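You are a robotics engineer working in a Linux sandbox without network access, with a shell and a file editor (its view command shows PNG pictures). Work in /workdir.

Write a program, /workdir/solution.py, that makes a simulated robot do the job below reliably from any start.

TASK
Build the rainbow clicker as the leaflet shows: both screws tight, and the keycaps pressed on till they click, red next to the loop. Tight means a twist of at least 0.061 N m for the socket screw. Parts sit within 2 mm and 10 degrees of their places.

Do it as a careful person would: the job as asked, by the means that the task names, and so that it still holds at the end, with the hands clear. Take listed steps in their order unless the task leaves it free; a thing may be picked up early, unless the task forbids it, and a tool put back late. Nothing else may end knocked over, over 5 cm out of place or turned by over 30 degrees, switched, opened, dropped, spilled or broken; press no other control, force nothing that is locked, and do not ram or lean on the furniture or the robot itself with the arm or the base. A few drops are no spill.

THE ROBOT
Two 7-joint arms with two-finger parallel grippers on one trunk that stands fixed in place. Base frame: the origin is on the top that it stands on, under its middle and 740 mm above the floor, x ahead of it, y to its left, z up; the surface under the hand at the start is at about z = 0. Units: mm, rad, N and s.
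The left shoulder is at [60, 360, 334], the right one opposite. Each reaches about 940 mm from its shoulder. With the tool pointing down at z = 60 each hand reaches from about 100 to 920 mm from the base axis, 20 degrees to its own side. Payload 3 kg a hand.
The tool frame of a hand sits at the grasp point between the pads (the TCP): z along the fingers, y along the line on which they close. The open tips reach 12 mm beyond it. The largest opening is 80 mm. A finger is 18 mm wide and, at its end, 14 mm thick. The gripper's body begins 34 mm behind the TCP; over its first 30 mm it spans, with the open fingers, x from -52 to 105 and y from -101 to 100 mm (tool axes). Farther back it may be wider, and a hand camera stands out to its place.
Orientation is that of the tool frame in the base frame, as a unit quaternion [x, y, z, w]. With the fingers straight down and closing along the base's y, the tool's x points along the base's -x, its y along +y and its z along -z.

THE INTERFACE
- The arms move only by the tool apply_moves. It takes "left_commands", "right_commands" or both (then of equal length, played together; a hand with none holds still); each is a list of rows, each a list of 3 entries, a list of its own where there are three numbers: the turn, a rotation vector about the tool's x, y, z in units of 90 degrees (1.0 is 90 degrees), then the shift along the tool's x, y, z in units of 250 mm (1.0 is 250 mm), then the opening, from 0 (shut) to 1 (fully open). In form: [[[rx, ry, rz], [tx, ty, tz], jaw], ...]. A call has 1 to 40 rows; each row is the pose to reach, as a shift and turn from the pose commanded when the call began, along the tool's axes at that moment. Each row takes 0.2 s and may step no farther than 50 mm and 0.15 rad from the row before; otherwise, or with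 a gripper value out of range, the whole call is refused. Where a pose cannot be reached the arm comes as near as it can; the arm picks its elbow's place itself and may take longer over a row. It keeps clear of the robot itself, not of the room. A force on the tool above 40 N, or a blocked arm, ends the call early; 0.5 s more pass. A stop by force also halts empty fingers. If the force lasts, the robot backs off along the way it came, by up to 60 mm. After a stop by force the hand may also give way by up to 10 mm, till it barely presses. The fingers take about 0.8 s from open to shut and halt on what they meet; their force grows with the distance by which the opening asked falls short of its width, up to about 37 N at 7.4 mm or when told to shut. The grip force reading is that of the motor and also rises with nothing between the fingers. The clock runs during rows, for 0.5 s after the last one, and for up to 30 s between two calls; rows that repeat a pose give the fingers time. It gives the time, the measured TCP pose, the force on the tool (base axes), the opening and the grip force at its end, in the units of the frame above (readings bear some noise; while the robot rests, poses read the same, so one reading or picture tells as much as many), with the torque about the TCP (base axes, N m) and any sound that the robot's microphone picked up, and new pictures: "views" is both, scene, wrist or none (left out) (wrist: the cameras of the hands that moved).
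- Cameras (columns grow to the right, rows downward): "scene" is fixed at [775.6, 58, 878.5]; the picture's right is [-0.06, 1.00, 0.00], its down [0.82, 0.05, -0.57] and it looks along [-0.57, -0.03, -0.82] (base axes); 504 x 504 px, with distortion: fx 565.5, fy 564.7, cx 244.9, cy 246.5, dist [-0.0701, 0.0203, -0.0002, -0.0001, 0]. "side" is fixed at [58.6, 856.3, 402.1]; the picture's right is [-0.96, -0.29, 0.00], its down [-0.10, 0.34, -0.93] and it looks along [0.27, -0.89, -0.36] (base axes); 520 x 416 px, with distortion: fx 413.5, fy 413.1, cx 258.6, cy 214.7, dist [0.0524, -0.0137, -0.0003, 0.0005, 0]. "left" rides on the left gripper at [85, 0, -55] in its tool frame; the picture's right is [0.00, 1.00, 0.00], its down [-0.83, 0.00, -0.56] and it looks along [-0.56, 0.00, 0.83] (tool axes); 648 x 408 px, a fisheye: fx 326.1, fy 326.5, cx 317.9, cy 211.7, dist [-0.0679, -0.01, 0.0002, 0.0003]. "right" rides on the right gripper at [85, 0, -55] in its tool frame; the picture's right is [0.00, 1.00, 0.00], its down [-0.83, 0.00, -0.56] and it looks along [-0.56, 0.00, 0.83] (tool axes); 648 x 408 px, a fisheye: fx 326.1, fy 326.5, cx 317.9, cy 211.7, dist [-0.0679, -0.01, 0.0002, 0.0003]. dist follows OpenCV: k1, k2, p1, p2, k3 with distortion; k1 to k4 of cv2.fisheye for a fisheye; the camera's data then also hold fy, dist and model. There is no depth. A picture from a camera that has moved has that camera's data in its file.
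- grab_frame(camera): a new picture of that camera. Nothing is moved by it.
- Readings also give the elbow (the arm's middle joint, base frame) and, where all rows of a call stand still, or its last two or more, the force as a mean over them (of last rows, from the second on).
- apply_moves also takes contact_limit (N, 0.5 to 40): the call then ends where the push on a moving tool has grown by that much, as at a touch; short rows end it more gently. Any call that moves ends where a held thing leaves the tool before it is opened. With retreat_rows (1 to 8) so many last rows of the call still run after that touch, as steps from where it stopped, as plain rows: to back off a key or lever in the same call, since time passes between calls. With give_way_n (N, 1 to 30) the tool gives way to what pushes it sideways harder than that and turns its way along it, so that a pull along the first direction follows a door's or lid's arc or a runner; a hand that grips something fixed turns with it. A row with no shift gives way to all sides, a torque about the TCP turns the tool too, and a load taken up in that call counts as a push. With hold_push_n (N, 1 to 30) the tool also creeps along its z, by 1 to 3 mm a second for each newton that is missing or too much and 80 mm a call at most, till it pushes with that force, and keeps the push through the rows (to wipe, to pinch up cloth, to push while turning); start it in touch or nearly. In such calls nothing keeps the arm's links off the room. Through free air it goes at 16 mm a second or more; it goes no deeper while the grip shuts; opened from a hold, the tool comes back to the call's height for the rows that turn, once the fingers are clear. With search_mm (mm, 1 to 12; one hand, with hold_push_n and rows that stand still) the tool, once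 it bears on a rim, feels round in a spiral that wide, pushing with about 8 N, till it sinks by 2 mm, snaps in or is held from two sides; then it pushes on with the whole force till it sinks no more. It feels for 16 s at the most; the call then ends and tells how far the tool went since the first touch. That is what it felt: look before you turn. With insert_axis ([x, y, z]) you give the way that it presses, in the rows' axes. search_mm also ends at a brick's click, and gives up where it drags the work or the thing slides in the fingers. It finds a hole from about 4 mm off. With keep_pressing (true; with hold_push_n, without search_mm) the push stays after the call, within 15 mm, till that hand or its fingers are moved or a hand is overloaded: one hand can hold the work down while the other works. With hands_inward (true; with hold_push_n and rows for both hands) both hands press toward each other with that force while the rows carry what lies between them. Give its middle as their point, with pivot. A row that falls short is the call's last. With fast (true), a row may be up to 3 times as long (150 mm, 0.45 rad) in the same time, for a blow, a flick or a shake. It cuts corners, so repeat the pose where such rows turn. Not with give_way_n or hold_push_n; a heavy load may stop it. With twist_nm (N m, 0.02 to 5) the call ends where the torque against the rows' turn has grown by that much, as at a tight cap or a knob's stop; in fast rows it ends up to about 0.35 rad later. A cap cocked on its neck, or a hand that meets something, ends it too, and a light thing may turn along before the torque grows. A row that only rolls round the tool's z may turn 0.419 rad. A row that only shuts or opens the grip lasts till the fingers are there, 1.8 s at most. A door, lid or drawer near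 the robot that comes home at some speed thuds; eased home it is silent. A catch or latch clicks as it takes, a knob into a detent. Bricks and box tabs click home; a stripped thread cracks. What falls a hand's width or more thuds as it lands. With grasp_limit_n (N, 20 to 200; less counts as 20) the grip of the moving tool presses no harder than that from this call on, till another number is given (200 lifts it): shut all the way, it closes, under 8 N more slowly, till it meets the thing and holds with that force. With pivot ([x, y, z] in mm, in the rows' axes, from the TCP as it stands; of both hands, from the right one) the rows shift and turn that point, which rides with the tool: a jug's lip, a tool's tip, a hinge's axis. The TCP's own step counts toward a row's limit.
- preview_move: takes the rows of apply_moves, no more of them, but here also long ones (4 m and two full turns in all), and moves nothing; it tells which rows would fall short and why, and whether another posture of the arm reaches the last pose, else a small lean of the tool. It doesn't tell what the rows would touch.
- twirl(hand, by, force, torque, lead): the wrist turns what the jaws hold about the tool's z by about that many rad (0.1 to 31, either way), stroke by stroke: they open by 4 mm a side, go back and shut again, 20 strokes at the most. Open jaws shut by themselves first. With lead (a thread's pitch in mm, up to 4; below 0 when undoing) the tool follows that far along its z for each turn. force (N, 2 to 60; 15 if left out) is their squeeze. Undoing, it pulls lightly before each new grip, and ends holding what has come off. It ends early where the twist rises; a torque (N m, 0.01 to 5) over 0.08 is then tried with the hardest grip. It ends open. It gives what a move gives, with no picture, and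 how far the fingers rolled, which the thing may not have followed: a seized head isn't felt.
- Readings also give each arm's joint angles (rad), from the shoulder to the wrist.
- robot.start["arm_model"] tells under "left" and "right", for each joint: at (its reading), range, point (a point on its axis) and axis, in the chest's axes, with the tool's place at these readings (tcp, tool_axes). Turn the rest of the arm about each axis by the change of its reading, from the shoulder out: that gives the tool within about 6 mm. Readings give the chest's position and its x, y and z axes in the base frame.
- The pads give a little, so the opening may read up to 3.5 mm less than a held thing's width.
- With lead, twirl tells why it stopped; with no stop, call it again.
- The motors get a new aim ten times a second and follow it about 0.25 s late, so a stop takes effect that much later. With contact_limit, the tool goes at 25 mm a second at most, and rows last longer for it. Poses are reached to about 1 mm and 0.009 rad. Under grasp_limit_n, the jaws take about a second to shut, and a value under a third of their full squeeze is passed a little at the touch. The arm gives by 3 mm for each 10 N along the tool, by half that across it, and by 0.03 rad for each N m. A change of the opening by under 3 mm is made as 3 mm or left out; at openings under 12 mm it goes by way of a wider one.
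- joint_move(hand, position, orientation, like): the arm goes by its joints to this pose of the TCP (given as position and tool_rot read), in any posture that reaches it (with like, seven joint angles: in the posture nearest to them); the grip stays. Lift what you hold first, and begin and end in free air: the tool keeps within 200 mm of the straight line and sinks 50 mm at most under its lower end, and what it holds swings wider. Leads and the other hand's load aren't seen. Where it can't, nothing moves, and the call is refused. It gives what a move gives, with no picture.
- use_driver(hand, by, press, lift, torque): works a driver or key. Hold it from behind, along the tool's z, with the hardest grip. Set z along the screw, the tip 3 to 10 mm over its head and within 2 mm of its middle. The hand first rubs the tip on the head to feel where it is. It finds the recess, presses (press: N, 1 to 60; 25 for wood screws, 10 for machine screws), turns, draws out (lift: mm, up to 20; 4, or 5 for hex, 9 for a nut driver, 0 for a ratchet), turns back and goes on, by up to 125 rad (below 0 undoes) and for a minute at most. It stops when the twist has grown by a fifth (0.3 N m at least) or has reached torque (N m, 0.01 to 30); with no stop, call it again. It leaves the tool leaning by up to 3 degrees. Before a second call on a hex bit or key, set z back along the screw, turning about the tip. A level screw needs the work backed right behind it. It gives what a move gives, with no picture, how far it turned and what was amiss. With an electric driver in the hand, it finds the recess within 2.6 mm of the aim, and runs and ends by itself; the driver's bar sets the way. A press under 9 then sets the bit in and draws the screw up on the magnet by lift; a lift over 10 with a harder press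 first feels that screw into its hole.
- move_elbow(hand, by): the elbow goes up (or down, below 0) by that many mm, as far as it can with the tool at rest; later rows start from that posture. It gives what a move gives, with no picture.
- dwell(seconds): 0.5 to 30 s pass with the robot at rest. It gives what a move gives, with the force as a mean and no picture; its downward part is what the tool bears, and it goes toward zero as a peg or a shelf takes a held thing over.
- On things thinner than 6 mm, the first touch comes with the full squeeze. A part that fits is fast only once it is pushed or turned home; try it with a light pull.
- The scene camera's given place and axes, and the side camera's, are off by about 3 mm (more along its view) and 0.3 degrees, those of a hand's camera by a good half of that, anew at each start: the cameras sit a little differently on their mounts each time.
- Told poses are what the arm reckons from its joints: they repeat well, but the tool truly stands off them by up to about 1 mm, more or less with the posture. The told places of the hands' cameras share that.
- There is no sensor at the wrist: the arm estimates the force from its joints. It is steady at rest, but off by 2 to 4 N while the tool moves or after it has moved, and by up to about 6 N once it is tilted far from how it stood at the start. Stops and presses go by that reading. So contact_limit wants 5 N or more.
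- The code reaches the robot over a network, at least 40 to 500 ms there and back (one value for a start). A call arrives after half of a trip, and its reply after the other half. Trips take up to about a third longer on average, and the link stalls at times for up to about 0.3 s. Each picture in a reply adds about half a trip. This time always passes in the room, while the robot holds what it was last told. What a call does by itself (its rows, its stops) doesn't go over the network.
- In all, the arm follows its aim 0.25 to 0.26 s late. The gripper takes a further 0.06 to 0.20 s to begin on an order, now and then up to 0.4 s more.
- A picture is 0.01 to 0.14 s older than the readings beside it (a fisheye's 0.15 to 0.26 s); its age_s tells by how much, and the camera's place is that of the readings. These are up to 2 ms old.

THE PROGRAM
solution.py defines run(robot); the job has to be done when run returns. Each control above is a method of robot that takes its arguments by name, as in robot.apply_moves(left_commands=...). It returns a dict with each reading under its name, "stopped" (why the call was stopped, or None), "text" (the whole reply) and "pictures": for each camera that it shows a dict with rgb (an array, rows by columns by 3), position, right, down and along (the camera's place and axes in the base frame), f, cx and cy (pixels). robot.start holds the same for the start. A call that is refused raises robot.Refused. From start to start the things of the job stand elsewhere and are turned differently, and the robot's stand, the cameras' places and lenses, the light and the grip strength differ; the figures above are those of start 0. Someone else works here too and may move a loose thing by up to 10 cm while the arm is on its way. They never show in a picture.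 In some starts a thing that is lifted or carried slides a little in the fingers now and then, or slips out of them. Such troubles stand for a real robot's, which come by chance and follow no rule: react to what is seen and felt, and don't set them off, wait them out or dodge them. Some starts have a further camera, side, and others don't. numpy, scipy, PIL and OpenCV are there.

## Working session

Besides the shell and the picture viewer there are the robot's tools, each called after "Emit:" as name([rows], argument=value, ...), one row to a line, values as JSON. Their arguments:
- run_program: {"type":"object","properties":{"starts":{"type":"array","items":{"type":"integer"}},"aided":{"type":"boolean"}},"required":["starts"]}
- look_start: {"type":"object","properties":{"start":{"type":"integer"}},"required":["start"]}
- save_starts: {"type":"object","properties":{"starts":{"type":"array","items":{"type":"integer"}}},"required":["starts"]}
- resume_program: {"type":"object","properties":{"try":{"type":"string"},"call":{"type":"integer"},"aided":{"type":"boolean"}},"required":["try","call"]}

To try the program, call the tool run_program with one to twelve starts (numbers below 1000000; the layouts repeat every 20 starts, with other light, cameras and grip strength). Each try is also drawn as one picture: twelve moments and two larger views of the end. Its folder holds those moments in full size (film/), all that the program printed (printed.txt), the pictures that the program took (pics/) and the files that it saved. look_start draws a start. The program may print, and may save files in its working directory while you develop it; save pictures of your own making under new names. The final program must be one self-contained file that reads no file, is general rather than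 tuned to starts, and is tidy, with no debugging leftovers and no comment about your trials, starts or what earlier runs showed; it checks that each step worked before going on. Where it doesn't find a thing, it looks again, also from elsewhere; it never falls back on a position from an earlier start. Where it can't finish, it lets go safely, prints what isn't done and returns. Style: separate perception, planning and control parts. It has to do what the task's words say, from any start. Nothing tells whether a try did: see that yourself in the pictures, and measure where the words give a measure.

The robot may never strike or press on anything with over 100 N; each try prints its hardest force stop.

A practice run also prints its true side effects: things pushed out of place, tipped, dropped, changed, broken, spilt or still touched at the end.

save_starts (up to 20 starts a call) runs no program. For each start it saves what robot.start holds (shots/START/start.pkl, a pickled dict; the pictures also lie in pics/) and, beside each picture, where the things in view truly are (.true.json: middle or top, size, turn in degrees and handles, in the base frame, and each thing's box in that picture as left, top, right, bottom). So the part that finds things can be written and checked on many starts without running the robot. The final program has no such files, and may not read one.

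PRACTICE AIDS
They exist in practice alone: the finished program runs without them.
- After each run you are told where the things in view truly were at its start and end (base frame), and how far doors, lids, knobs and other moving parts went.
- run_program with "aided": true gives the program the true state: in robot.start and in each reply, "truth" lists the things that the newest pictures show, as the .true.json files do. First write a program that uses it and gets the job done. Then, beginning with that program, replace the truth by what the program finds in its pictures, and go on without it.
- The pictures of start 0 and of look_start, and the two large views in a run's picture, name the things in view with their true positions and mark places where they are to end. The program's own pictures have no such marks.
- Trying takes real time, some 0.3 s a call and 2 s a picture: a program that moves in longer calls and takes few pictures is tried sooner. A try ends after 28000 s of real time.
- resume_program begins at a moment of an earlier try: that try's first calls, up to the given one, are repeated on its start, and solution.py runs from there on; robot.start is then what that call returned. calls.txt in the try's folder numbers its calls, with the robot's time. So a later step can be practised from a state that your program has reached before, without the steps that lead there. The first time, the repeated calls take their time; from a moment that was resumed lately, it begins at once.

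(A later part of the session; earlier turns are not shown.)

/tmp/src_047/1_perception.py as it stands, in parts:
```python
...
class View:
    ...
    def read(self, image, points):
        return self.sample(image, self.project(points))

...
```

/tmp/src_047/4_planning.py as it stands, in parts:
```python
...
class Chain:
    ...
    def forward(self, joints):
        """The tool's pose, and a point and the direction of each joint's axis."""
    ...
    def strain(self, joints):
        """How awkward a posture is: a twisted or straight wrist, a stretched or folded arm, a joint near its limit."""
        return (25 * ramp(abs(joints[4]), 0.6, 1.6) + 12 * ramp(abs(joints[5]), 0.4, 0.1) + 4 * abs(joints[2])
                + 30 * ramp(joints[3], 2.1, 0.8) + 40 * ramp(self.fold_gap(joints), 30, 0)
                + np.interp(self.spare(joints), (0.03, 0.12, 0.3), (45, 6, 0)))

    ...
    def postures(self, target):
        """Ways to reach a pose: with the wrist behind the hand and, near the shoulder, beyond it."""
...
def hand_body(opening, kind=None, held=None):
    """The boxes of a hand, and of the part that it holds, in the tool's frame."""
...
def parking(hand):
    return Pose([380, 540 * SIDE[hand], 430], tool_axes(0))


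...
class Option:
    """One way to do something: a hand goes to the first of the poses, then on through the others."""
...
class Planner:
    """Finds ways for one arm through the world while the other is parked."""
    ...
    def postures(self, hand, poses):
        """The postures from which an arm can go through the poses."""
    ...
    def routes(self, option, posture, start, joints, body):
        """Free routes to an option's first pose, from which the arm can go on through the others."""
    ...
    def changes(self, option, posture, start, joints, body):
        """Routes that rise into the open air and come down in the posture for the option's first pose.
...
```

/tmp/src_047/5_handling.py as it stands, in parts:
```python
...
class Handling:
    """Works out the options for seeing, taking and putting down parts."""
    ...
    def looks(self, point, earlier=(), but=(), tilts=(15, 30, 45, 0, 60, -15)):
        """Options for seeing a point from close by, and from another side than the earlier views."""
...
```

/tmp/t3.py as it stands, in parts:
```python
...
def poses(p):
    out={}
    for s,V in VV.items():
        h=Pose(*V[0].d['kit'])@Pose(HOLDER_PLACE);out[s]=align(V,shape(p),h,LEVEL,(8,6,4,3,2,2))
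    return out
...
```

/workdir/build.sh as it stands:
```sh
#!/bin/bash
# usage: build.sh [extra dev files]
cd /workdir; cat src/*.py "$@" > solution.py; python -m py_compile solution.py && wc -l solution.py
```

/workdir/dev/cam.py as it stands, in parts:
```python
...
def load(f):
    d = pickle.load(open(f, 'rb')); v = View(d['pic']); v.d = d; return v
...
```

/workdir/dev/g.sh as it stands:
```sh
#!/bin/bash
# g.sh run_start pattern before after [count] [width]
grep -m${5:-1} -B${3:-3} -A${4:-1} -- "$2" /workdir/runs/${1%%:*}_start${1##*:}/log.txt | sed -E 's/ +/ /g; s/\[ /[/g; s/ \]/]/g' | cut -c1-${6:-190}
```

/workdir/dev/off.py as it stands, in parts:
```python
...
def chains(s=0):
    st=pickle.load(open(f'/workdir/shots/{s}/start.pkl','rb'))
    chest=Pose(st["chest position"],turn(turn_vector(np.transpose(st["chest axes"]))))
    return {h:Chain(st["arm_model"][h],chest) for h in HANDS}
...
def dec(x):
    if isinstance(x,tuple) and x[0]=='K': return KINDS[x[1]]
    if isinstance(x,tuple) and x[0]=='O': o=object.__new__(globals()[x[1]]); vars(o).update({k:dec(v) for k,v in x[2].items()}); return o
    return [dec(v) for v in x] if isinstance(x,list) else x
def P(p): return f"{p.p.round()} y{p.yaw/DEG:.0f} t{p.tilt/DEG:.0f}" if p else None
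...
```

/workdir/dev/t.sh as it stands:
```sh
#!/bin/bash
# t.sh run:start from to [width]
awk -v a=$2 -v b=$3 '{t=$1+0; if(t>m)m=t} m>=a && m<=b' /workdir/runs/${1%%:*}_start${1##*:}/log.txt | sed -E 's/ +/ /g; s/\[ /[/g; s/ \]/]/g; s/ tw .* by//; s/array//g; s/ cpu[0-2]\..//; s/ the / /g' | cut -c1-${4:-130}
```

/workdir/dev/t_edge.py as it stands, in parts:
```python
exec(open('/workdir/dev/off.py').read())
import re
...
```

View /workdir/pics/a.png

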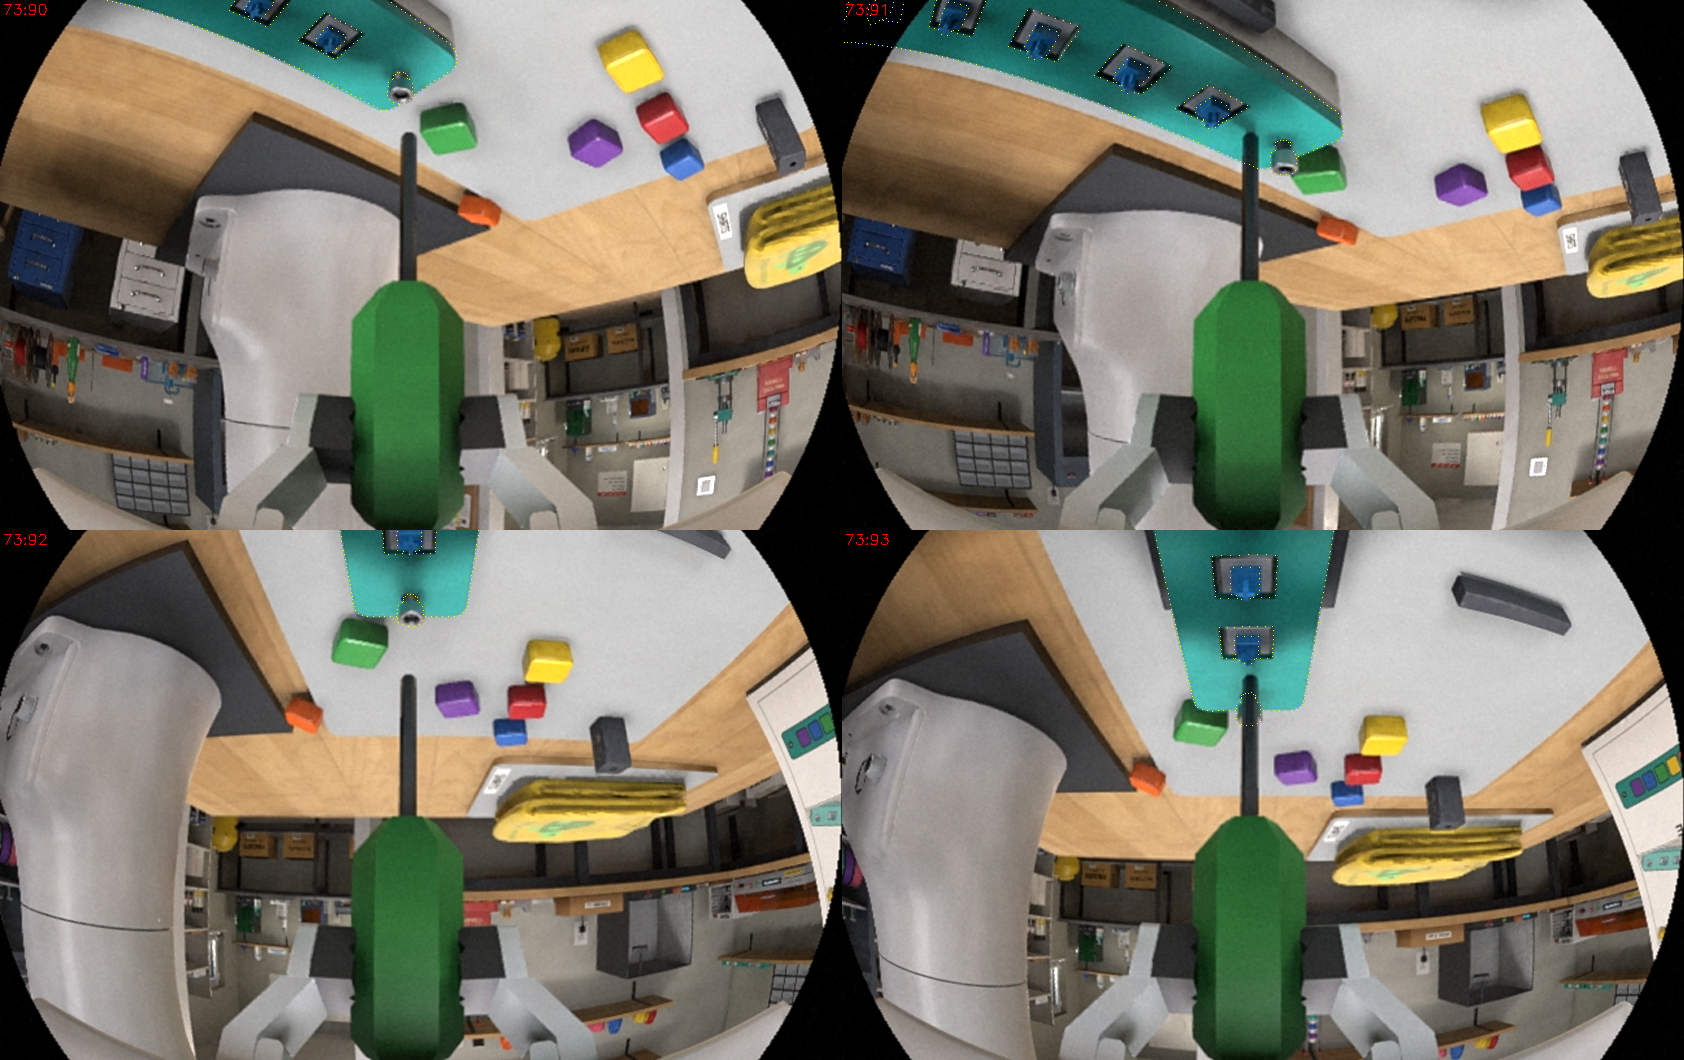

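```bash
cd /workdir && sed -n 1,175p src/1_perception.py
```

```text
# ======================================================================================
# Perception: pictures
# ======================================================================================

CAP_COLOURS = ("red", "orange", "yellow", "green", "blue", "purple")
# Lowest and highest hue (degrees) and least saturation of each paint under white light.
PAINTS = {
    "red": (-20, 7, 0.3), "orange": (9, 24, 0.45), "yellow": (40, 66, 0.32),
    "green": (100, 148, 0.25), "blue": (200, 240, 0.3), "purple": (252, 305, 0.22),
    "teal": (158, 187, 0.25), "stem": (194, 226, 0.33), "wood": (24, 40, 0.24), "handle": (72, 150, 0.3),
}
EDGE_DIRECTIONS = 8
NO_SHIFT = np.zeros((1, 3))


class View:
    """One picture of a hand's fisheye camera."""

    def __init__(self, picture, hand, tool, opening):
        left, _, right = np.linalg.svd(np.column_stack([picture[k] for k in ("right", "down", "along")]))
        self.told = Pose(picture["position"], left @ right)
        self.picture, self.hand, self.tool, self.opening = picture, hand, tool, opening
        self.focal = np.array([picture["f"], picture["fy"]])
        self.centre = np.array([picture["cx"], picture["cy"]])
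        self.bend = np.r_[picture["dist"][::-1], 1.0]
        self.correct(np.zeros(6), np.ones(3))

    def correct(self, mount, gains):
        """Starts afresh from the picture, with the camera's true mount and its white balance."""
        for name in ("smooth", "edges"):
            vars(self).pop(name, None)
        self.camera, self.gains, self.maps = self.told.nudged(mount), np.float32(gains), {}
        self.clear = np.zeros(self.picture["rgb"].shape[:2], np.uint8)
        cv2.circle(self.clear, [int(c) for c in self.centre], int(0.95 * self.focal[0]), 1, -1)
        self.clear[:3] = self.clear[-3:] = 0
        self.cover(finger_boxes(self.tool, self.opening))
        rim = self.project(self.tool(lattice([21], np.linspace(-110, 110, 23), [-31])))
        cv2.fillPoly(self.clear, [np.int32(np.vstack([rim, rim[::-1] + [0, 300]]))], 0)

    def cover(self, boxes):
        """Rules out the pixels that these boxes take up."""
        self.clear = self.uncovered(boxes)

    def uncovered(self, boxes):
        """The clear pixels that these boxes do not take up."""
        mask = self.clear.copy()
        for box in boxes:
            points = box.points(3 if box.half.max() < 30 else 9, box.margin)
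            points = points[unit(points - self.camera.p) @ self.camera.R[:, 2] > 0.1]
            if len(points):
                cv2.fillConvexPoly(mask, cv2.convexHull(np.int32(np.round(self.project(points)))), 0)
        return mask

    def project(self, points):
        local = (np.asarray(points, float) - self.camera.p) @ self.camera.R
        radius = np.hypot(local[..., 0], local[..., 1]) + 1e-12
        angle = np.arctan2(radius, local[..., 2])
        scale = angle * np.polyval(self.bend, np.minimum(angle, 1.5) ** 2) / radius
        return local[..., :2] * scale[..., None] * self.focal + self.centre

    def rays(self, pixels):
        flat = (np.asarray(pixels, float) - self.centre) / self.focal
        angle = bent = norm(flat, axis=-1, keepdims=True) + 1e-12
        for _ in range(8):
            angle = bent / np.polyval(self.bend, angle ** 2)
        return np.concatenate([flat / bent * np.sin(angle), np.cos(angle)], -1) @ self.camera.R.T

    def hit(self, pixels, height):
        rays = self.rays(pixels)
        return self.camera.p + rays * (height - self.camera.p[2]) / np.minimum(rays[..., 2:], -1e-3)

    def scale(self, point):
        """Pixels to the millimetre at a point."""
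        return self.focal[0] / norm(point - self.camera.p, axis=-1)

    def sample(self, image, pixels):
        flat = np.float32(pixels).reshape(-1, 2)
        rows = np.resize(flat, (len(flat) // 1024 + 1, 1024, 2))
        values = cv2.remap(image, rows, None, cv2.INTER_LINEAR).reshape(-1, *image.shape[2:])
        return values[:len(flat)].reshape(np.shape(pixels)[:-1] + image.shape[2:])

    def read(self, image, points):
        return self.sample(image, self.project(points))

    def sees(self, points):
        return self.read(self.clear, points) > 0

    @property
    def rgb(self):
        return np.float32(self.picture["rgb"] * self.gains)

    @cached_property
    def smooth(self):
        return cv2.GaussianBlur(self.rgb, (0, 0), 0.8)

    def glitter(self):
        """How surely each pixel lies in fine detail that is more than grain and runs more than one way."""
        light = cv2.GaussianBlur(self.smooth, (0, 0), 2)
        detail = (self.smooth - light) / (light.mean(2, keepdims=True) + 25)
        dx, dy = cv2.Sobel(detail, -1, 1, 0) / 8, cv2.Sobel(detail, -1, 0, 1) / 8
        xx, yy, xy = (cv2.GaussianBlur((a * b).sum(2), (0, 0), 2) for a, b in ((dx, dx), (dy, dy), (dx, dy)))
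        weakest = np.sqrt(np.maximum(0, 0.47 * (xx + yy) - np.hypot((xx - yy) / 2, xy)))
        grain = np.median(weakest[self.clear > 0]) + 0.001
        return ramp(weakest, 1.1 * grain, 2.8 * grain)

    def tint(self, name):
        """How surely each pixel shows a paint, from 0 to 1."""
        hue, saturation, value = cv2.split(cv2.cvtColor(self.smooth, cv2.COLOR_RGB2HSV))
        if name == "black":
            backdrop = cv2.medianBlur(np.uint8(np.minimum(value, 254)), 81)
            return ramp(value / (backdrop + 1), 0.62, 0.38) * ramp(saturation, 0.6, 0.4)
        if name == "plain":
            return ramp(saturation, 0.42, 0.22)
        if name == "grey":
            return self.tint("plain") * (1 - self.paint("black"))
        if name == "steel":
            return 0.35 + 0.45 * self.glitter()
        low, high, least = PAINTS[name]
        beyond = np.abs(wrap(hue - (low + high) / 2, 360)) - (high - low) / 2
        return ramp(beyond, 2, -2) * ramp(saturation, least - 0.07, least + 0.07) * ramp(saturation * value, 5, 11)

    def paint(self, name):
        """The tint of the clear pixels, kept for the next time."""
        if name not in self.maps:
            self.maps[name] = np.float32(self.tint(name) * self.clear)
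        return self.maps[name]

    @cached_property
    def edges(self):
        """For each direction across an edge, how surely each pixel lies on such an edge."""
        light = cv2.GaussianBlur(self.smooth.mean(2), (0, 0), 4) + 25
        dx, dy = (cv2.Sobel(self.smooth, -1, *order) / 8 / light[..., None] for order in ((1, 0), (0, 1)))
        angles = np.arange(EDGE_DIRECTIONS) * np.pi / EDGE_DIRECTIONS
        slope = np.array([norm(dx * np.float32(np.cos(a)) + dy * np.float32(np.sin(a)), axis=2) for a in angles])
        along = np.roll(slope, EDGE_DIRECTIONS // 2, 0)
        return np.float16((slope - along) / (slope + along + 0.07) * self.clear)


# ======================================================================================
# Perception: shapes and how they are fitted to pictures
# ======================================================================================

def ring(radius, z, sides=16, x=0.0):
    angles = np.arange(sides) * 2 * np.pi / sides
    return np.c_[x + radius * np.cos(angles), radius * np.sin(angles), np.full(sides, z)]


def hexagon(radius, z):
    return ring(radius, z, 6)[:, [1, 0, 2]]


def oblong(length, width, z, corner=0.0, x=0.0):
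    signs = np.array([(1, 1), (-1, 1), (-1, -1), (1, -1)])
    angles = (np.arange(4)[:, None] + (np.linspace(0, 1, 4) if corner else 0)) * np.pi / 2
    arcs = corner * np.stack([np.cos(angles), np.sin(angles)], -1)
    flat = ((signs * (np.array([length, width]) / 2 - corner))[:, None] + arcs).reshape(-1, 2)
    return np.c_[flat + [x, 0], np.full(len(flat), z)]


def square(side, z, corner=0.0, x=0.0):
    return oblong(side, side, z, corner, x)


def walk(loop, pitch):
    """Evenly spaced points on a closed line, and its direction at each."""
    steps = np.roll(loop, -1, 0) - loop
    ends = np.cumsum(norm(steps, axis=1))
    at = np.arange(pitch / 2, ends[-1], pitch)
    index = np.searchsorted(ends, at)
    directions = unit(steps)[index]
    return loop[index] + steps[index] - directions * (ends[index] - at)[:, None], directions


def depth_inside(hull, pixels):
    """How far pixels lie within a convex polygon; below 0 outside."""
```

```bash
cd /workdir && dev/g.sh 047:62 "held thing left" 6 14 1 150; grep -n "fit screwdriver" runs/047_start62/log.txt | sed -E 's/ +/ /g' | cut -c1-140 | tail -8
```

```text
 938.9 press 12 went 9.8 to 83.64 [-3.8 0. 3.2] 23.3
 945.4 take see the screwdriver right c2 [471.77 -381.83 101.11] y120.0 t135.0 [-0.3 0.4 0. 2.3 0.6 1.2 0.4] cpu0.1
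 948.5 take see the screwdriver right c3 [426.28 -358.4 131.36] y180.0 t180.0 [-0.2 -0.1 0.2 2.8 0.1 0.4 -0.] cpu0.1
 957.9 take take the screwdriver left c0 [406.41 -358.23 86.37] y153.9 t180.0 [0.8 1.2 0.7 0.8 -0.6 1.3 0.8] cpu0.1
 959.4 pick v97 d [-1.08 0.16 0.] [-0. -0. -1.8] ag0.76 es0.60 TRUE [-0.6 -0.1 -0.] y-86.0 t0
 966.1 grip 23.3 [-0.6 0.3 -0.8] 25.5
 967.7 STOP left the held thing left the tool None [-0.2 0.8 -1.1] 0.0
 967.7 SETBACK the left arm was stopped: stopped in row 5 (left hand): the held thing left the tool; the commanded pose is now the measured one v97
 978.5 elbow [-0.29 1.01 1.32 2.29 -1.3 0.86 -3.02] [0.36 0.35 0.67 2.4 -0.28 0.35 -3.64]
 986.6 fit_case v100 [0.08 0.91 -0.58] ag0.62 es0.77
1007.8 take see the screwdriver right c2 [429.47 -292.08 101.12] y-150.0 t135.0 [-0.1 0.4 0.3 2.2 -0.3 1.3 -0.] cpu0.1
1010.7 take see the screwdriver right c3 [423.36 -347.57 131.37] y-150.0 t180.0 [-0.2 -0.1 0.3 2.8 0.1 0.4 -0.6] cpu0.1
1011.5 fit screwdriver [101, 102] [391.02 -307.67 13.14] y-150.3 t90.0 s-0.17 True TRUE [1.9 0.4 40.9] y-86.0 t2
1016.4 take see the screwdriver right c0 [268.04 -242.75 51.] y-90.0 t150.0 [-0. 0.1 0.7 2.9 -0.9 0.7 -0.1] cpu0.4
1019.9 take see the screwdriver right c51 [331.04 -204.83 68.06] y-90.0 t120.0 [0.2 0.5 0.6 2.4 -0.8 1.5 -0.] cpu0.7
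1020.6 fit screwdriver [103, 104] [275.8 -279.51 1.36] y13.7 t0.0 s-0.25 True 
1022.9 take see the screwdriver right c17 [308.92 -228.62 87.61] y-120.0 t135.0 [-0.1 0.2 0.7 2.6 -0.5 1.2 -0.] cpu0.4
1028.7 take see the screwdriver right c21 [262.85 -388.72 68.06] y120.0 t120.0 [-0.6 0.3 0.1 2.7 0.5 1.2 0.1] cpu0.3
1029.5 fit screwdriver [105, 106] [288.64 -221.19 13.14] y-89.7 t90.0 s-0.26 True TRUE [130.8 -85.7 40.9] y-86.0 t2
1037.6 take see the screwdriver right c0 [274.04 -244.75 51.] y-90.0 t150.0 [-0.1 0.1 0.7 2.9 -0.9 0.7 -0.1] cpu0.5
1041.8 take see the screwdriver right c52 [369.97 -249.41 68.06] y-120.0 t120.0 [0. 0.6 0.5 2.3 -0.6 1.5 0.] cpu0.8
241:1020.6 fit screwdriver [103, 104] [ 275.8 -279.51 1.36] y13.7 t0.0 s-0.25 True 
244:1029.5 fit screwdriver [105, 106] [ 288.64 -221.19 13.14] y-89.7 t90.0 s-0.26 True TRUE [130.8 -85.7 40.9] y-86.0 t2
247:1042.6 fit screwdriver [107, 108] [ 248.48 -340.8 13.14] y50.6 t90.0 s-0.26 True TRUE [133. -63.3 40.9] y-86.0 t2
261:1131.4 fit screwdriver [127, 128] [ 231.36 -243.66 13.14] y116.5 t90.0 s-0.19 True 
264:1139.4 fit screwdriver [129, 130] [ 406.83 -353.22 1.36] y23.8 t0.0 s0.29 True TRUE [ 0.2 -4.8 -0. ] y-86.0 t2
279:1240.2 fit screwdriver [148, 149] [ 279.23 -206.22 13.14] y91.8 t90.0 s-0.25 True TRUE [128.4 -99.1 40.9] y-86.0 t2
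282:1252.1 fit screwdriver [150, 151] [ 280.12 -199.52 13.14] y-92.6 t90.0 s-0.25 True 
285:1260.3 fit screwdriver [152, 153] [ 279.63 -210.23 13.14] y-98.6 t90.0 s-0.25 True TRUE [128. -95.1 40.9] y-86.0 t2
```

```bash
cd /workdir && grep -H "force on the tool.*N\|above 40\|N;" runs/047_start*/log.txt | sed -E 's/ +/ /g' | cut -c1-220 | head -12; grep -h "STOP" runs/047_start67/log.txt | sed -E 's/ +/ /g' | cut -c1-200
```

```text
runs/047_start52/log.txt:2146.3 STOP left the force on the tool passed its limit at 94 N (the readings are from after the stop) None [1.5 1.5 0. ] 21.4
runs/047_start67/log.txt: 101.1 STOP right the force on the tool passed its limit at 40 N (the readings are from after the stop) None [-1.9 0.1 1. ] 12.2
runs/047_start67/log.txt:1350.7 STOP right the force on the tool passed its limit at 88 N (the readings are from after the stop) snap [ 0.6 -1.3 5.3] 21.1
runs/047_start67/log.txt:1853.2 STOP left the force on the tool passed its limit at 56 N (the readings are from after the stop) snap [-0.3 1.8 3.3] 21.4
runs/047_start72/log.txt: 113.1 STOP left the force on the tool changed by as much as was asked None [-1.8 -0.1 2.1] 12.0
runs/047_start73/log.txt:1093.7 STOP right the force on the tool changed by as much as was asked None [-1.2 -0.5 1.9] 23.4
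runs/047_start73/log.txt:1099.1 STOP right the force on the tool changed by as much as was asked None [-0.5 0.1 2.3] 23.4
runs/047_start73/log.txt:1104.9 STOP right the force on the tool changed by as much as was asked None [-0.2 -1.3 2.9] 23.4
runs/047_start73/log.txt:1319.2 STOP right the force on the tool changed by as much as was asked None [ 0.8 -1.1 3.2] 23.4
runs/047_start73/log.txt:1324.4 STOP right the force on the tool changed by as much as was asked None [-1.4 -1.1 2. ] 23.4
runs/047_start73/log.txt:1333.2 STOP right the force on the tool changed by as much as was asked None [0.4 0.2 1.6] 23.4
runs/047_start73/log.txt:1338.7 STOP right the force on the tool changed by as much as was asked None [-0.1 -1.3 3.2] 23.4
 101.1 STOP right the force on the tool passed its limit at 40 N (the readings are from after the stop) None [-1.9 0.1 1. ] 12.2
1109.9 spin [-93.9 -0.2 9.5] 6.2 -> [-94.1 -0.1 9.4] [ 0. -0. 2.] tw 0.14 0.16 by 0.54 STOP
1111.8 spin [-94.1 -0.1 9.4] 1.5 -> [-94.3 -0.3 9.3] [-0. -0. -0.] tw 0.16 0.18 by 0.41 STOP
1119.1 spin [-94. -0.3 11. ] 7.1 -> [-93.9 -0.1 9.1] [ 0. -1. -1.] tw 0.1 0.19 by 1.03 STOP
1120.2 spin [-93.9 -0.1 9.1] -0.6 -> [-93.9 -0.1 9.1] [ 0. -0. 0.] tw 0.19 0.03 by 0.09 STOP
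1240.8 spin [93.6 -0.1 9. ] 5.2 -> [93.7 0. 9.1] [-0. 0. 2.] tw 0.16 -0.06 by 0.81 STOP
1241.9 spin [93.7 0. 9.1] 1.8 -> [93.7 -0.4 9.2] [ 0. -0. 2.] tw -0.06 0.07 by 0.08 STOP
1251.0 spin [93.6 -0.2 10.7] 12.2 -> [93.5 -0.1 8.8] [ 0. -1. 2.] tw 0.18 0.14 by 1.09 STOP
1252.3 spin [93.5 -0.1 8.8] 1.7 -> [93.6 -0.2 8.9] [0. 1. 0.] tw 0.14 0.17 by 0.19 STOP
1350.7 STOP right the force on the tool passed its limit at 88 N (the readings are from after the stop) snap [ 0.6 -1.3 5.3] 21.1
1853.2 STOP left the force on the tool passed its limit at 56 N (the readings are from after the stop) snap [-0.3 1.8 3.3] 21.4
```

```bash
cd /workdir && dev/t.sh 047:67 1325 1356 170; echo; dev/t.sh 047:67 1825 1856 170; echo; dev/t.sh 047:67 92 102; ls runs/047_start67 | grep -v "pkl" | head; awk '$2>1340 && $2<1354' runs/047_start67/calls.txt | cut -c1-250
```

```text
1328.7 take bring red keycap to its place right c-9 [256.22 99.28 44.91] y-94.9 t179.7 [1.1 0.4 0. 2.4 -0. 0.4 -0.3]
1329.5 fit_hold v125 d [1.63 -0.12 -0.] [-0. 0. -0.] ag0.23 es0.50 TRUE [0.1 1.2 -2.2] y175.0 t0
1329.5 fit_case v125 [0.48 -0.29 -0.19] ag0.54 es0.85
1339.9 click False at 44.52
1350.7 STOP right force on tool passed its limit at 88 N (the readings are from after stop) snap [0.6 -1.3 5.3] 21.1
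1350.7 click True at 42.32
1354.0 sits v126 d [-0.91 -0.33 -0.] [-0. -0. -0.4] ag0.82 es0.91 
1354.0 STEP 14 fit_cap orange keycap real 1643

1828.5 take take purple keycap left c2 [244.72 -165.39 17.48] y165.6 t180.0 [-1.2 -0.7 2.5 2.1 0.8 0.6 0.4]
1830.1 pick v163 d [0.81 0.39 -0.] [0. -0. -3.2] ag0.89 es0.72 TRUE [1.2 0.6 -1.] y-105.0 t0
1837.7 grip 21.4 [0.3 0.2 -0.4] 24.5
1841.7 take bring purple keycap to its place left c-9 [244.89 -29.84 45.01] y84.9 t179.9 [-1.3 -0.3 2.5 2.6 0.6 0.3 -1.]
1842.5 fit_hold v164 d [-1.92 0.07 -0.] [0. -0. -0.] ag0.80 es1.00 TRUE [0.7 1.5 -0.2] y174.0 t0
1842.5 fit_case v164 [0.75 -0.32 0.15] ag0.54 es0.60
1853.2 STOP left force on tool passed its limit at 56 N (the readings are from after stop) snap [-0.3 1.8 3.3] 21.4
1853.2 click True at 40.72

 96.2 take touch case right c0 [248.81 33.92 29.35] y-94.5 t180.0 [-0.9 -0.6 2.2 2.5 1. 0.5 -1.1]
 101.1 STOP right force on tool passed its limit at 40 N (the readings are from after stop) None [-1.9 0.1 1.] 12.2
 101.1 press 6 went 1.6 to 28.95 [-1.9 0.1 1.] 12.2
calls.txt
film
film.png
log.txt
pics
printed.txt
solution.py
872 1340.8 s apply_moves
873 1342.0 s apply_moves
874 1342.8 s apply_moves
875 1343.6 s apply_moves
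876 1344.4 s apply_moves
877 1345.3 s apply_moves
878 1347.2 s apply_moves
879 1348.2 s apply_moves
880 1349.2 s apply_moves
881 1350.7 s apply_moves
882 1351.8 s apply_moves
883 1353.2 s apply_moves
```

```bash
cd /workdir && grep -H "passed its limit" runs/0{28,30,37,39,47}_start*/log.txt | sed -E 's/ +/ /g; s/runs.//; s/.log.txt//; s/the force on the tool passed its limit//; s/\(the readings.*stop\)//' | cut -c1-120; echo; grep -h " click " runs/0{37,39,47}_start*/log.txt | awk '{print $3}' | sort | uniq -c;  for d in runs/047_start* runs/039_start*; do echo $d $(grep -h "HEARD.*snap" $d/log.txt | sed -E 's/.*\[ *//; s/\].*//' | awk '{printf "%d ", $3}') '|' $(grep -h " click " $d/log.txt | awk '{printf "%s%s ", substr($3,1,1),$5}'); done | cut -c1-170
```

```text
030_start0:2047.1 STOP left  at 40 N  None [-1.3 0.6 6.9] 21.2
030_start0:2074.6 STOP left  at 40 N  None [1.3 2.2 4.8] 21.2
030_start0:2121.8 STOP left  at 40 N  None [-1.4 -0.3 8.9] 21.2
030_start12: 979.5 STOP right  at 40 N  None [1.1 1.8 2.3] 32.0
030_start12: 979.5 SETBACK the right arm was stopped: stopped in row 4 (right hand):  at 40 N ; the commanded pose is no
030_start13: 603.8 STOP left  at 47 N  None [ 1.7 -0.1 1.9] 2.9
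037_start32: 330.9 STOP right  at 40 N  None [-0.8 -0.3 -1.9] 14.6
037_start32:1009.4 STOP right  at 50 N  None [-0.6 0.4 2.7] 30.4
037_start33:1141.6 STOP right  at 40 N  None [ 2. -1.6 4. ] 32.0
037_start33:1144.0 STOP right  at 51 N  None [ 2.1 -3. 5.4] 31.7
037_start33:1228.1 STOP right  at 71 N  None [-0.4 0. -0.7] 32.8
037_start33:1229.9 STOP right  at 59 N  None [-0.5 -0.6 0.5] 32.8
037_start33:1331.7 STOP right  at 42 N  None [ 1.1 -1. 0.2] 30.2
037_start33:1334.0 STOP right  at 56 N  None [ 2.2 -0.3 2.4] 30.2
037_start33:1597.2 STOP right  at 47 N  None [-0.5 -0.1 0.6] 53.3
037_start33:1597.2 SETBACK the right arm was stopped: stopped in row 5 (right hand):  at 47 N ; the commanded pose is no
037_start34:1060.0 STOP right  at 47 N  None [ 2. 0.8 -1.1] 80.0
037_start34:1060.0 SETBACK the right arm was stopped: stopped in row 8 (right hand):  at 47 N ; the commanded pose is no
037_start34:1093.1 STOP right  at 40 N  None [-0.3 -1. -0.6] 80.0
037_start34:1093.1 SETBACK the right arm was stopped: stopped in row 10 (right hand):  at 40 N ; the commanded pose is n
037_start34:1125.9 STOP right  at 80 N  None [ 0.5 -0.2 -0.9] 80.0
037_start34:1125.9 SETBACK the right arm was stopped: stopped in row 17 (right hand):  at 80 N ; the commanded pose is n
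037_start34:1134.8 STOP right  at 82 N  None [ 0.7 -1.5 -0.9] 80.0
037_start34:1134.8 SETBACK the right arm was stopped: stopped in row 3 (right hand):  at 82 N ; the commanded pose is no
037_start34:1144.9 STOP right  at 44 N  None [ 0.4 0.6 -0.3] 80.0
037_start34:1144.9 SETBACK the right arm was stopped: stopped in row 7 (right hand):  at 44 N ; the commanded pose is no
037_start34:1161.0 STOP right  at 42 N  None [ 1.9 -0.9 -1.5] 80.0
037_start34:1161.0 SETBACK the right arm was stopped: stopped in row 8 (right hand):  at 42 N ; the commanded pose is no
037_start34:1181.8 STOP right  at 53 N  None [ 2.1 0.3 -0.4] 80.0
037_start34:1181.8 SETBACK the right arm was stopped: stopped in row 11 (right hand):  at 53 N ; the commanded pose is n
037_start34:1193.9 STOP right  at 73 N  None [ 1.6 -0.1 4. ] 80.0
037_start34:1193.9 SETBACK the right arm was stopped: stopped in row 14 (right hand):  at 73 N ; the commanded pose is n
037_start34:1207.9 STOP right  at 106 N  None [1.3 1.8 2.3] 80.0
037_start34:1207.9 SETBACK the right arm was stopped: stopped in row 20 (right hand):  at 106 N ; the commanded pose is 
037_start34:1222.2 STOP right  at 66 N  None [ 1. -0.2 -1.2] 80.0
037_start34:1222.2 SETBACK the right arm was stopped: stopped in row 9 (right hand):  at 66 N ; the commanded pose is no
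037_start34:1237.0 STOP right  at 52 N  None [ 2.9 -0.7 3.7] 79.8
037_start34:1237.0 SETBACK the right arm was stopped: stopped in row 23 (right hand):  at 52 N ; the commanded pose is n
037_start39:1861.2 STOP right  at 42 N  None [-1.8 -2.5 10.1] 21.4
039_start43: 81.6 STOP left  at 40 N  None [ 0.1 0.4 -1.6] 11.6
039_start52:1613.9 STOP left  at 40 N  None [0.5 1.2 2.3] 4.6
039_start52:1650.8 STOP left  at 42 N  None [-0.7 4.4 13.4] 20.8
039_start52:1835.2 STOP left  at 41 N  None [-0.3 1.8 0.3] 20.8
039_start52:1848.8 STOP left  at 40 N  None [0.2 1.1 1.8] 3.6
039_start54: 963.2 STOP right  at 48 N  None [0.3 0.1 1.6] 23.4
039_start55:1174.5 STOP right  at 63 N  snap [1. 2.2 1.5] 21.4
039_start58: 106.4 STOP right  at 40 N  None [-0.2 2.2 1.5] 12.2
039_start58:1517.0 STOP right  at 41 N  None [ 0.9 -0.8 1.8] 21.2
047_start52:2146.3 STOP left  at 94 N  None [1.5 1.5 0. ] 21.4
047_start67: 101.1 STOP right  at 40 N  None [-1.9 0.1 1. ] 12.2
047_start67:1350.7 STOP right  at 88 N  snap [ 0.6 -1.3 5.3] 21.1
047_start67:1853.2 STOP left  at 56 N  snap [-0.3 1.8 3.3] 21.4
047_start78: 226.2 STOP left  at 46 N  None [-0.9 0.9 4. ] 2.9

    135 False
    169 True
     35 the
runs/047_start52 13 24 14 18 12 | T41.68 T41.38 T41.18 F43.28 T40.08 T42.18 F37.78 F48.28 tkeycap F39.38 F47.98 tkeycap F35.18 F48.28 tkeycap F39.18 F47.98 tkeycap F39.18
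runs/047_start53 12 15 8 23 17 19 | T40.92 T41.72 F44.82 F44.82 T41.22 T42.22 T40.62 T41.12
runs/047_start62 18 12 26 12 17 24 | T41.64 T42.24 T41.94 T41.94 T40.84 T41.64
runs/047_start64 19 18 23 23 22 10 | T41.29 T41.79 T42.29 T41.09 T41.39 T41.59
runs/047_start65 18 22 19 20 8 17 | T42.74 T41.54 T41.74 T41.34 T41.74 T41.64
runs/047_start67 20 16 17 18 | F44.52 T42.32 T41.42 T41.32 T41.42 T41.02 T40.72
runs/047_start71 23 20 6 19 23 15 | T41.46 T41.36 T41.76 T41.26 T41.16 T41.56
runs/047_start72 |
runs/047_start73 14 14 19 19 21 13 | F40.43 T38.93 T41.23 T41.23 T40.63 T41.03 T41.03
runs/047_start77 14 19 27 16 0 | T42.3 T41.3 T41.4 T41.5 F43.2 F41.8 F44.3 F39.9 F51.0 tkeycap
runs/047_start78 |
runs/047_start96 14 21 12 18 12 10 | T42.65 T42.05 T41.55 T41.35 T41.35 T41.25
runs/039_start40 12 23 18 16 13 | T41.58 T41.38 T42.08 T41.48 T41.28
runs/039_start41 20 14 21 23 9 13 | T42.51 T41.01 T41.61 T41.21 T41.31 T41.71
runs/039_start43 7 15 21 17 19 9 | T41.09 F44.69 F44.59 T40.99 T41.39 T41.29 T41.99 F44.09 F44.09 T40.49
runs/039_start46 5 15 23 14 16 14 | T43.05 T41.55 T40.75 T40.65 T41.65 T41.45
runs/039_start48 17 13 18 14 11 24 | T41.45 T40.85 T41.15 T41.05 T41.45 T41.65
runs/039_start50 24 19 20 12 20 21 | T42.3 T41.5 F44.9 F45.1 T41.3 T41.0 F44.1 F44.0 F43.6 F43.8 F44.0 tkeycap F43.7 F43.6 T40.2 T41.9
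runs/039_start52 14 22 12 11 15 | T42.6 T40.8 T41.5 F41.9 F43.3 T40.0 T41.2 F38.4 F48.2 tkeycap F39.9 F48.3 tkeycap F37.5 F48.1 tkeycap F39.2 F48.4 tkeycap F40.2 F39.8 F3
runs/039_start53 16 12 20 21 16 | T41.23 T41.83 T41.33 T41.03 T40.83
runs/039_start54 12 25 21 24 13 14 | T42.18 T40.98 T39.38 T41.88 T41.58 T40.48
runs/039_start55 7 25 25 21 17 | T42.47 T42.27 F44.97 F44.47 F41.37 F41.27 F38.57 T41.17 T41.47 T41.67 T41.17
runs/039_start58 20 13 17 22 24 18 | T41.09 T39.79 F44.09 F44.69 T41.49 T40.79 T41.09 T42.09
runs/039_start59 27 26 15 21 24 10 | F39.92 T51.52 T41.32 T41.52 T40.82 T41.02 T41.62
```

```bash
cd /workdir && for s in 78 62 65 52; do dev/g.sh 047:$s "no way to park" 7 3 1 165; echo; done;  dev/g.sh 047:78 "no way to park v63" 9 6 1 165
```

```text
 476.0 preview no left [87.83 214.63 8.27] y55.5 t132.0 18 row 4: robot's body; short by 3.0 mm and 0.035 rad; no clear postur
 476.0 preview no left [89.86 217.59 8.27] y55.5 t132.0 18 row 4: robot's body; short by 5.0 mm and 0.052 rad; another posture
 476.0 preview no left [87.83 214.63 8.27] y55.5 t132.0 18 row 4: robot's body; short by 3.0 mm and 0.035 rad; no clear postur
 476.0 preview no left [87.83 214.63 8.27] y55.5 t132.0 18 row 4: robot's body; short by 3.0 mm and 0.035 rad; no clear postur
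 476.0 preview no left [88.1 215.02 8.43] y55.5 t136.0 18 row 4: robot's body; short by 5.0 mm and 0.052 rad; another posture
 476.0 preview no left [88.1 215.02 8.43] y55.5 t136.0 18 row 4: robot's body; short by 5.0 mm and 0.052 rad; another posture
 476.0 preview no left [88.1 215.02 8.43] y55.5 t136.0 18 row 4: robot's body; short by 5.0 mm and 0.052 rad; another posture
 476.0 SETBACK found no way to park v53
 476.0 SETBACK the left arm cannot get out of the way v53
 514.5 preview no left [91.17 153.74 76.48] y90.0 t135.0 15 row 8: robot's body; short by 3.0 mm and 0.052 rad; another posture
 521.5 take see the switch left c17 [91.17 153.74 76.48] y90.0 t135.0 [0.9 0.1 0.5 2.8 -0.2 1. 0.] cpu0.6

 239.5 press 5.6 went 5.2 to 31.54 [0.2 0.2 -0.6] 13.0
 240.5 press 2.4 went 1.8 to 29.74 [-0.3 0.6 2.2] 13.0
 243.6 sits v34 d [-0.49 0.37 0.] [-0. -0. 0.2] ag0.65 es0.82 
 243.6 STEP 4 build_in switch real 235
 246.6 take see the switch left c18 [138.45 119.68 76.61] y150.0 t135.0 [1. 0.2 0.1 2.7 0.4 1. 0.2] cpu0.5
 254.7 take see the switch left c20 [-32.74 161. 57.06] y-0.0 t120.0 [1.6 0.5 0.8 2.7 -0.9 1.4 0.1] cpu0.2
 255.5 fit switch [35, 36] [49.14 97.95 -6.64] y60.2 t0.0 s0.64 True TRUE [-0.1 0.1 0.3] y150.0 t0
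 255.5 SETBACK found no way to park v36
 255.5 SETBACK the left arm cannot get out of the way v36
 263.0 take see the switch left c20 [-33.6 160.95 57.36] y-0.0 t120.0 [1.6 0.5 0.8 2.7 -0.9 1.4 0.1] cpu0.7
 271.3 take see the switch left c18 [137.59 119.63 76.91] y150.0 t135.0 [0.9 0.2 0.1 2.7 0.4 1. 0.2] cpu0.5

 353.9 sits v39 d [-0.29 -0.33 0.] [0. -0. 0.] ag0.60 es0.77 
 353.9 STEP 4 build_in switch real 332
 364.9 take see the switch left c0 [102. 145.18 43.7] y90.0 t150.0 [-0.3 -0.4 2. 2.9 0.6 0.7 -0.6] cpu0.6
 365.8 preview no left [-1.15 203.19 60.76] y30.0 t120.0 12 row 6: robot's body; short by 6.0 mm and 0.07 rad; another posture 
 372.9 take see the switch left c51 [-1.15 203.19 60.76] y30.0 t120.0 [0.6 -0.9 2.1 2.7 0.6 1.2 -0.8] cpu0.8
 373.8 fit switch [40, 41] [101.06 191.25 -2.94] y21.8 t0.0 s0.66 True TRUE [-0.1 -0.3 -0.4] y-158.0 t0
 373.8 elbow [0.58 -0.88 2.07 2.75 0.55 1.23 -0.81] [-0.26 -0.33 2.6 2.78 -0.15 1.09 -0.21]
 373.8 SETBACK found no way to park v41
 373.8 SETBACK the left arm cannot get out of the way v41
 390.4 take see the switch left c0 [101.06 146.43 43.99] y90.0 t150.0 [-0.2 0.7 1.3 2.8 -1. 1. 0.6] cpu0.5
 391.3 elbow [-0.15 0.68 1.26 2.83 -1.01 1.03 0.59] [0.82 0.13 0.54 2.91 -0.27 0.65 0.07]

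 673.6 change True 10s
 673.6 preview no right [-61.26 -287.75 121.29] y-30.0 t120.0 7 row 6: robot's body; short by 12.0 mm and 0.0 rad; no clear posture
 673.6 preview no right [-61.26 -287.75 121.29] y-30.0 t120.0 10 row 9: robot's body; short by 10.0 mm and 0.0 rad; no clear posture
 673.6 preview no right [-61.26 -287.75 121.29] y-30.0 t120.0 11 row 10: robot's body; short by 10.0 mm and 0.0 rad; no clear postur
 678.9 change True 5s
 680.0 take see the switch right c49 [-50.14 -210.74 121.29] y-60.0 t120.0 [2.1 0.1 0. 2.7 0. 1.4 0.] cpu1.4
 680.8 fit switch [84, 85, 86] [75.91 -272.79 -5.15] y-149.1 t57.2 s0.14 False TRUE [160.3 335.5 19.1] y-91.0 t0
 680.8 SETBACK found no way to park v86
 680.8 SETBACK the right arm cannot get out of the way v86
 698.5 change True 14s
 703.2 take see the switch left c19 [161.65 483.37 54.51] y-150.0 t120.0 [-0.8 0.3 0.1 2.7 -0.2 1.1 -0.] cpu0.6

 574.9 fit_hold v60 d [-0.55 -0.39 0.] [0. 0. -0.] ag0.43 es0.71 TRUE [0.9 -0.8 -0.2] y7.0 t0
 574.9 fit_case v60 [-0.1 -0.64 -0.01] ag0.71 es0.73
 583.2 press 5.6 went 4.2 to 33.06 [1.1 -2.3 -0.4] 13.0
 584.4 press 3.4 went 2.8 to 30.26 [0.2 -1.5 1.7] 13.0
 587.8 sits v61 d [0.69 0.59 0.] [-0. 0. 0.] ag0.78 es0.87 
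 587.8 STEP 6 build_in switch real 638
 595.7 take see the switch left c20 [78.74 137. 56.63] y180.0 t120.0 [0.3 0.3 0.6 2.8 0.8 0.9 0.2] cpu1.0
 609.7 take see the switch left c44 [-124.39 164. 123.41] y-0.0 t120.0 [1. -1.1 1.9 2.5 0.4 1.4 -1.] cpu4.7
 610.6 elbow [0.98 -1.06 1.85 2.55 0.41 1.38 -1.02] [0.48 -0.36 2.2 2.57 -0.21 1.3 -0.41]
 610.6 SETBACK found no way to park v63
 610.6 SETBACK the left arm cannot get out of the way v63
 615.5 SETBACK found no way to park v63
 615.5 SETBACK the left arm cannot get out of the way v63
 615.5 SETBACK found no way to park v63
 615.5 SETBACK the left arm cannot get out of the way v63
 615.5 SETBACK found no way to park v63
```

```bash
cd /workdir && cat dev/dv.py | head -30; cat > dev/t_exit.py <<'EOF'
# can the arm get home from look poses near the robot?
exec(open('/workdir/dev/off.py').read())
import time
w=dec(pickle.load(open('runs/047_start78/s6.pkl','rb'))['world']);pl=Planner(chains(78),w);H=Handling(pl)
def home(hand,pose,q):
    o=Option(0,hand,[parking(hand)]);b=hand_body(80);u=pl.usual[hand]
    if next(pl.routes(o,u,pose,q,b),None): return 'r'
    return 'c' if next(pl.changes(o,u,pose,q,b),None) else '-'
for q in ([0.48,-0.36,2.2,2.57,-0.21,1.3,-0.41],[0.98,-1.06,1.85,2.55,0.41,1.38,-1.02],[1.6,0.5,0.8,2.7,-0.9,1.4,0.1],[-0.26,-0.33,2.6,2.78,-0.15,1.09,-0.21]):
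    q=np.array(q);p=pl.chains['left'].forward(q)[0];t=time.time();print(P(p),home('left',p,q),round(time.time()-t,1))
rng=np.random.default_rng(0);res=[]
for pt in [(-5,74),(49,98),(101,191),(76,-272),(20,-150),(170,300),(180,470),(0,200)]:
    opts=sorted(H.looks(np.array([*pt,w.table+8])),key=lambda o:o.cost);opts=[o for o in opts if o.cost<70];n=0
    for i in rng.permutation(len(opts)):
        o=opts[i]
        for q in pl.postures(o.hand,o.poses):
            if pl.chains[o.hand].strain(q)<60 and next(pl.routes(o,q,parking(o.hand),pl.usual[o.hand],hand_body(80)),None) is None: way='x'
            else: way='r'
            r=home(o.hand,o.poses[0],q);res.append((o.poses[0].p[0],r,way));n+=1
            if r=='-': print(pt,o.hand,P(o.poses[0]),q.round(1),way)
        if n>14: break
print(len(res),[(k,sum(r[1]==k for r in res)) for k in 'rc-'])
EOF
./build.sh && time python dev/t_exit.py
```

```text
import glob,pickle,sys,time
exec(compile(''.join(open(f).read() for f in sorted(glob.glob('/workdir/src/*.py'))),'sol','exec'))
np.set_printoptions(precision=2,suppress=True,linewidth=170)
def old(f):
    d=pickle.load(open(f,'rb'));v=View(d['pic'],d['hand'],Pose(d['p'],d['R']),d['width']);v.d=d;return v
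def save(im,f='/workdir/pics/a.png'): im=np.clip(im,0,255).astype(np.uint8);cv2.imwrite(f,np.ascontiguousarray(im[...,::-1]) if im.ndim==3 else im)
def mont(ims,c):
    ims=list(ims)+[ims[0]*0]*(-len(ims)%c);save(np.vstack([np.hstack(ims[i:i+c]) for i in range(0,len(ims),c)]))
def drawbox(im,v,b,col=(255,0,0)):
    P=b.points()
    for i in range(8):
        for k in (1,2,4):
            if not i&k: cv2.polylines(im,[np.int32(v.project(np.linspace(P[i],P[i|k],12)))],False,col)
def crop(v,c,items=(),r=18,n=240,text='',gain=True):
    uv=v.project(c);h=r*v.scale(c);k=n/(2*h);M=np.float32([[k,0,n/2-k*uv[0]],[0,k,n/2-k*uv[1]]])
    im=cv2.warpAffine(v.rgb,M,(n,n),flags=cv2.INTER_CUBIC)
    if gain: im=im*min(3,200/np.percentile(im,97))
    im=np.clip(im,0,255).astype(np.uint8)
    for sh,p in items:
        for _,_,px,_ in sh.lines(v,p,sh.hulls(v,p)):
            for q in px: cv2.circle(im,tuple(np.int32(np.round((q-uv)*k+n/2))),1,(255,0,255),-1)
    cv2.putText(im,text,(2,12),0,.42,(255,255,0));return im
def ld(d,n):
    x=pickle.load(open(f'{d}/v{n:03d}.pkl','rb'));v=View(x['pic'],x['hand'],Pose(x['p'],x['R']),x['width']);v.correct(x['mount'],x['gains']);v.d=x;v.n=n;return v
def wld(d,n):
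    x=ld(d,n).d;kit=Pose(*x['kit']);cal={}
    for f in sorted(glob.glob(d+'/v*.pkl'))[::-1]:
        y=pickle.load(open(f,'rb'));cal.setdefault(y['hand'],(y['mount'],y['gains']))
        if len(cal)==2:break
    V=[ld(d,k) for k in range(2*len(SURVEY))]
2614 solution.py
[-122.  165.  122.] y1 t120 - 1.0
[-123.  163.  125.] y0 t120 - 1.2
[-34. 181.  57.] y-11 t118 r 0.1
[ -1. 205.  61.] y29 t120 - 0.9
(49, 98) left [ 91. 116.  59.] y120 t165 [ 2.7  0.3 -0.9  2.8  2.7  0.  -1.9] r
(49, 98) left [ 91. 116.  59.] y120 t165 [ 1.8  0.1 -0.4  2.9 -2.6  0.1 -3.4] x
(49, 98) left [ 91. 116.  59.] y120 t165 [ 2.7  0.3 -0.9  2.8  2.7  0.  -1.9] r
(101, 191) left [ 67. 146.  49.] y-0 t165 [ 2.2  0.3 -0.1  2.8  2.2 -0.2 -3.2] x
(101, 191) left [ 67. 146.  49.] y-0 t165 [ 2.2  0.3 -0.1  2.8  2.2 -0.2 -3.2] x
(76, -272) right [ -62. -213.  122.] y-60 t120 [2.2 0.1 0.  2.7 0.1 1.4 0. ] x
(20, -150) left [  25. -147.  100.] y30 t180 [ 1.6  0.3  0.   2.4  0.   0.5 -1. ] x
(20, -150) left [  21. -150.  172.] y-0 t165 [ 1.8  0.2 -0.1  2.3 -0.4  0.7 -1.1] x
(20, -150) right [   0. -150.   98.] y-0 t165 [ 1.8  0.2  0.5  2.7  2.5 -0.5 -3.4] x
(0, 200) left [-104.  260.  122.] y-30 t120 [ 2.5  0.   0.6  2.8 -0.5  1.3 -0.1] x
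(0, 200) left [-104.  260.  122.] y-30 t120 [ 2.5  0.   0.6  2.8 -0.5  1.3 -0.1] x
(0, 200) left [-104.  260.  122.] y-30 t120 [ 2.5  0.   0.6  2.8 -0.5  1.3 -0.1] x
(0, 200) left [-45. 220.  56.] y-90 t180 [ 2.   0.1  0.5  2.9  2.5 -0.1  1.6] x
(0, 200) left [-45. 220.  56.] y-90 t180 [ 2.4  0.1 -0.5  2.9 -2.5 -0.1 -0.2] x
(0, 200) left [-29. 183.  49.] y30 t165 [ 1.9  0.4  0.4  2.7  2.5 -0.4 -2.8] x
(0, 200) left [-56. 193.  49.] y60 t165 [ 1.6  0.5  0.7  2.6  2.6 -0.5 -2.4] x
(0, 200) left [-120.  110.  122.] y-0 t120 [ 2.4  0.3  0.1  2.5 -0.6  1.4 -0.2] x
(0, 200) left [ 20. 155.  56.] y180 t180 [ 2.1  0.2 -0.6  2.8 -2.5 -0.2 -2.2] x
105 [('r', 63), ('c', 24), ('-', 18)]
real	0m26.779s
user	0m26.881s
sys	0m0.048s
```

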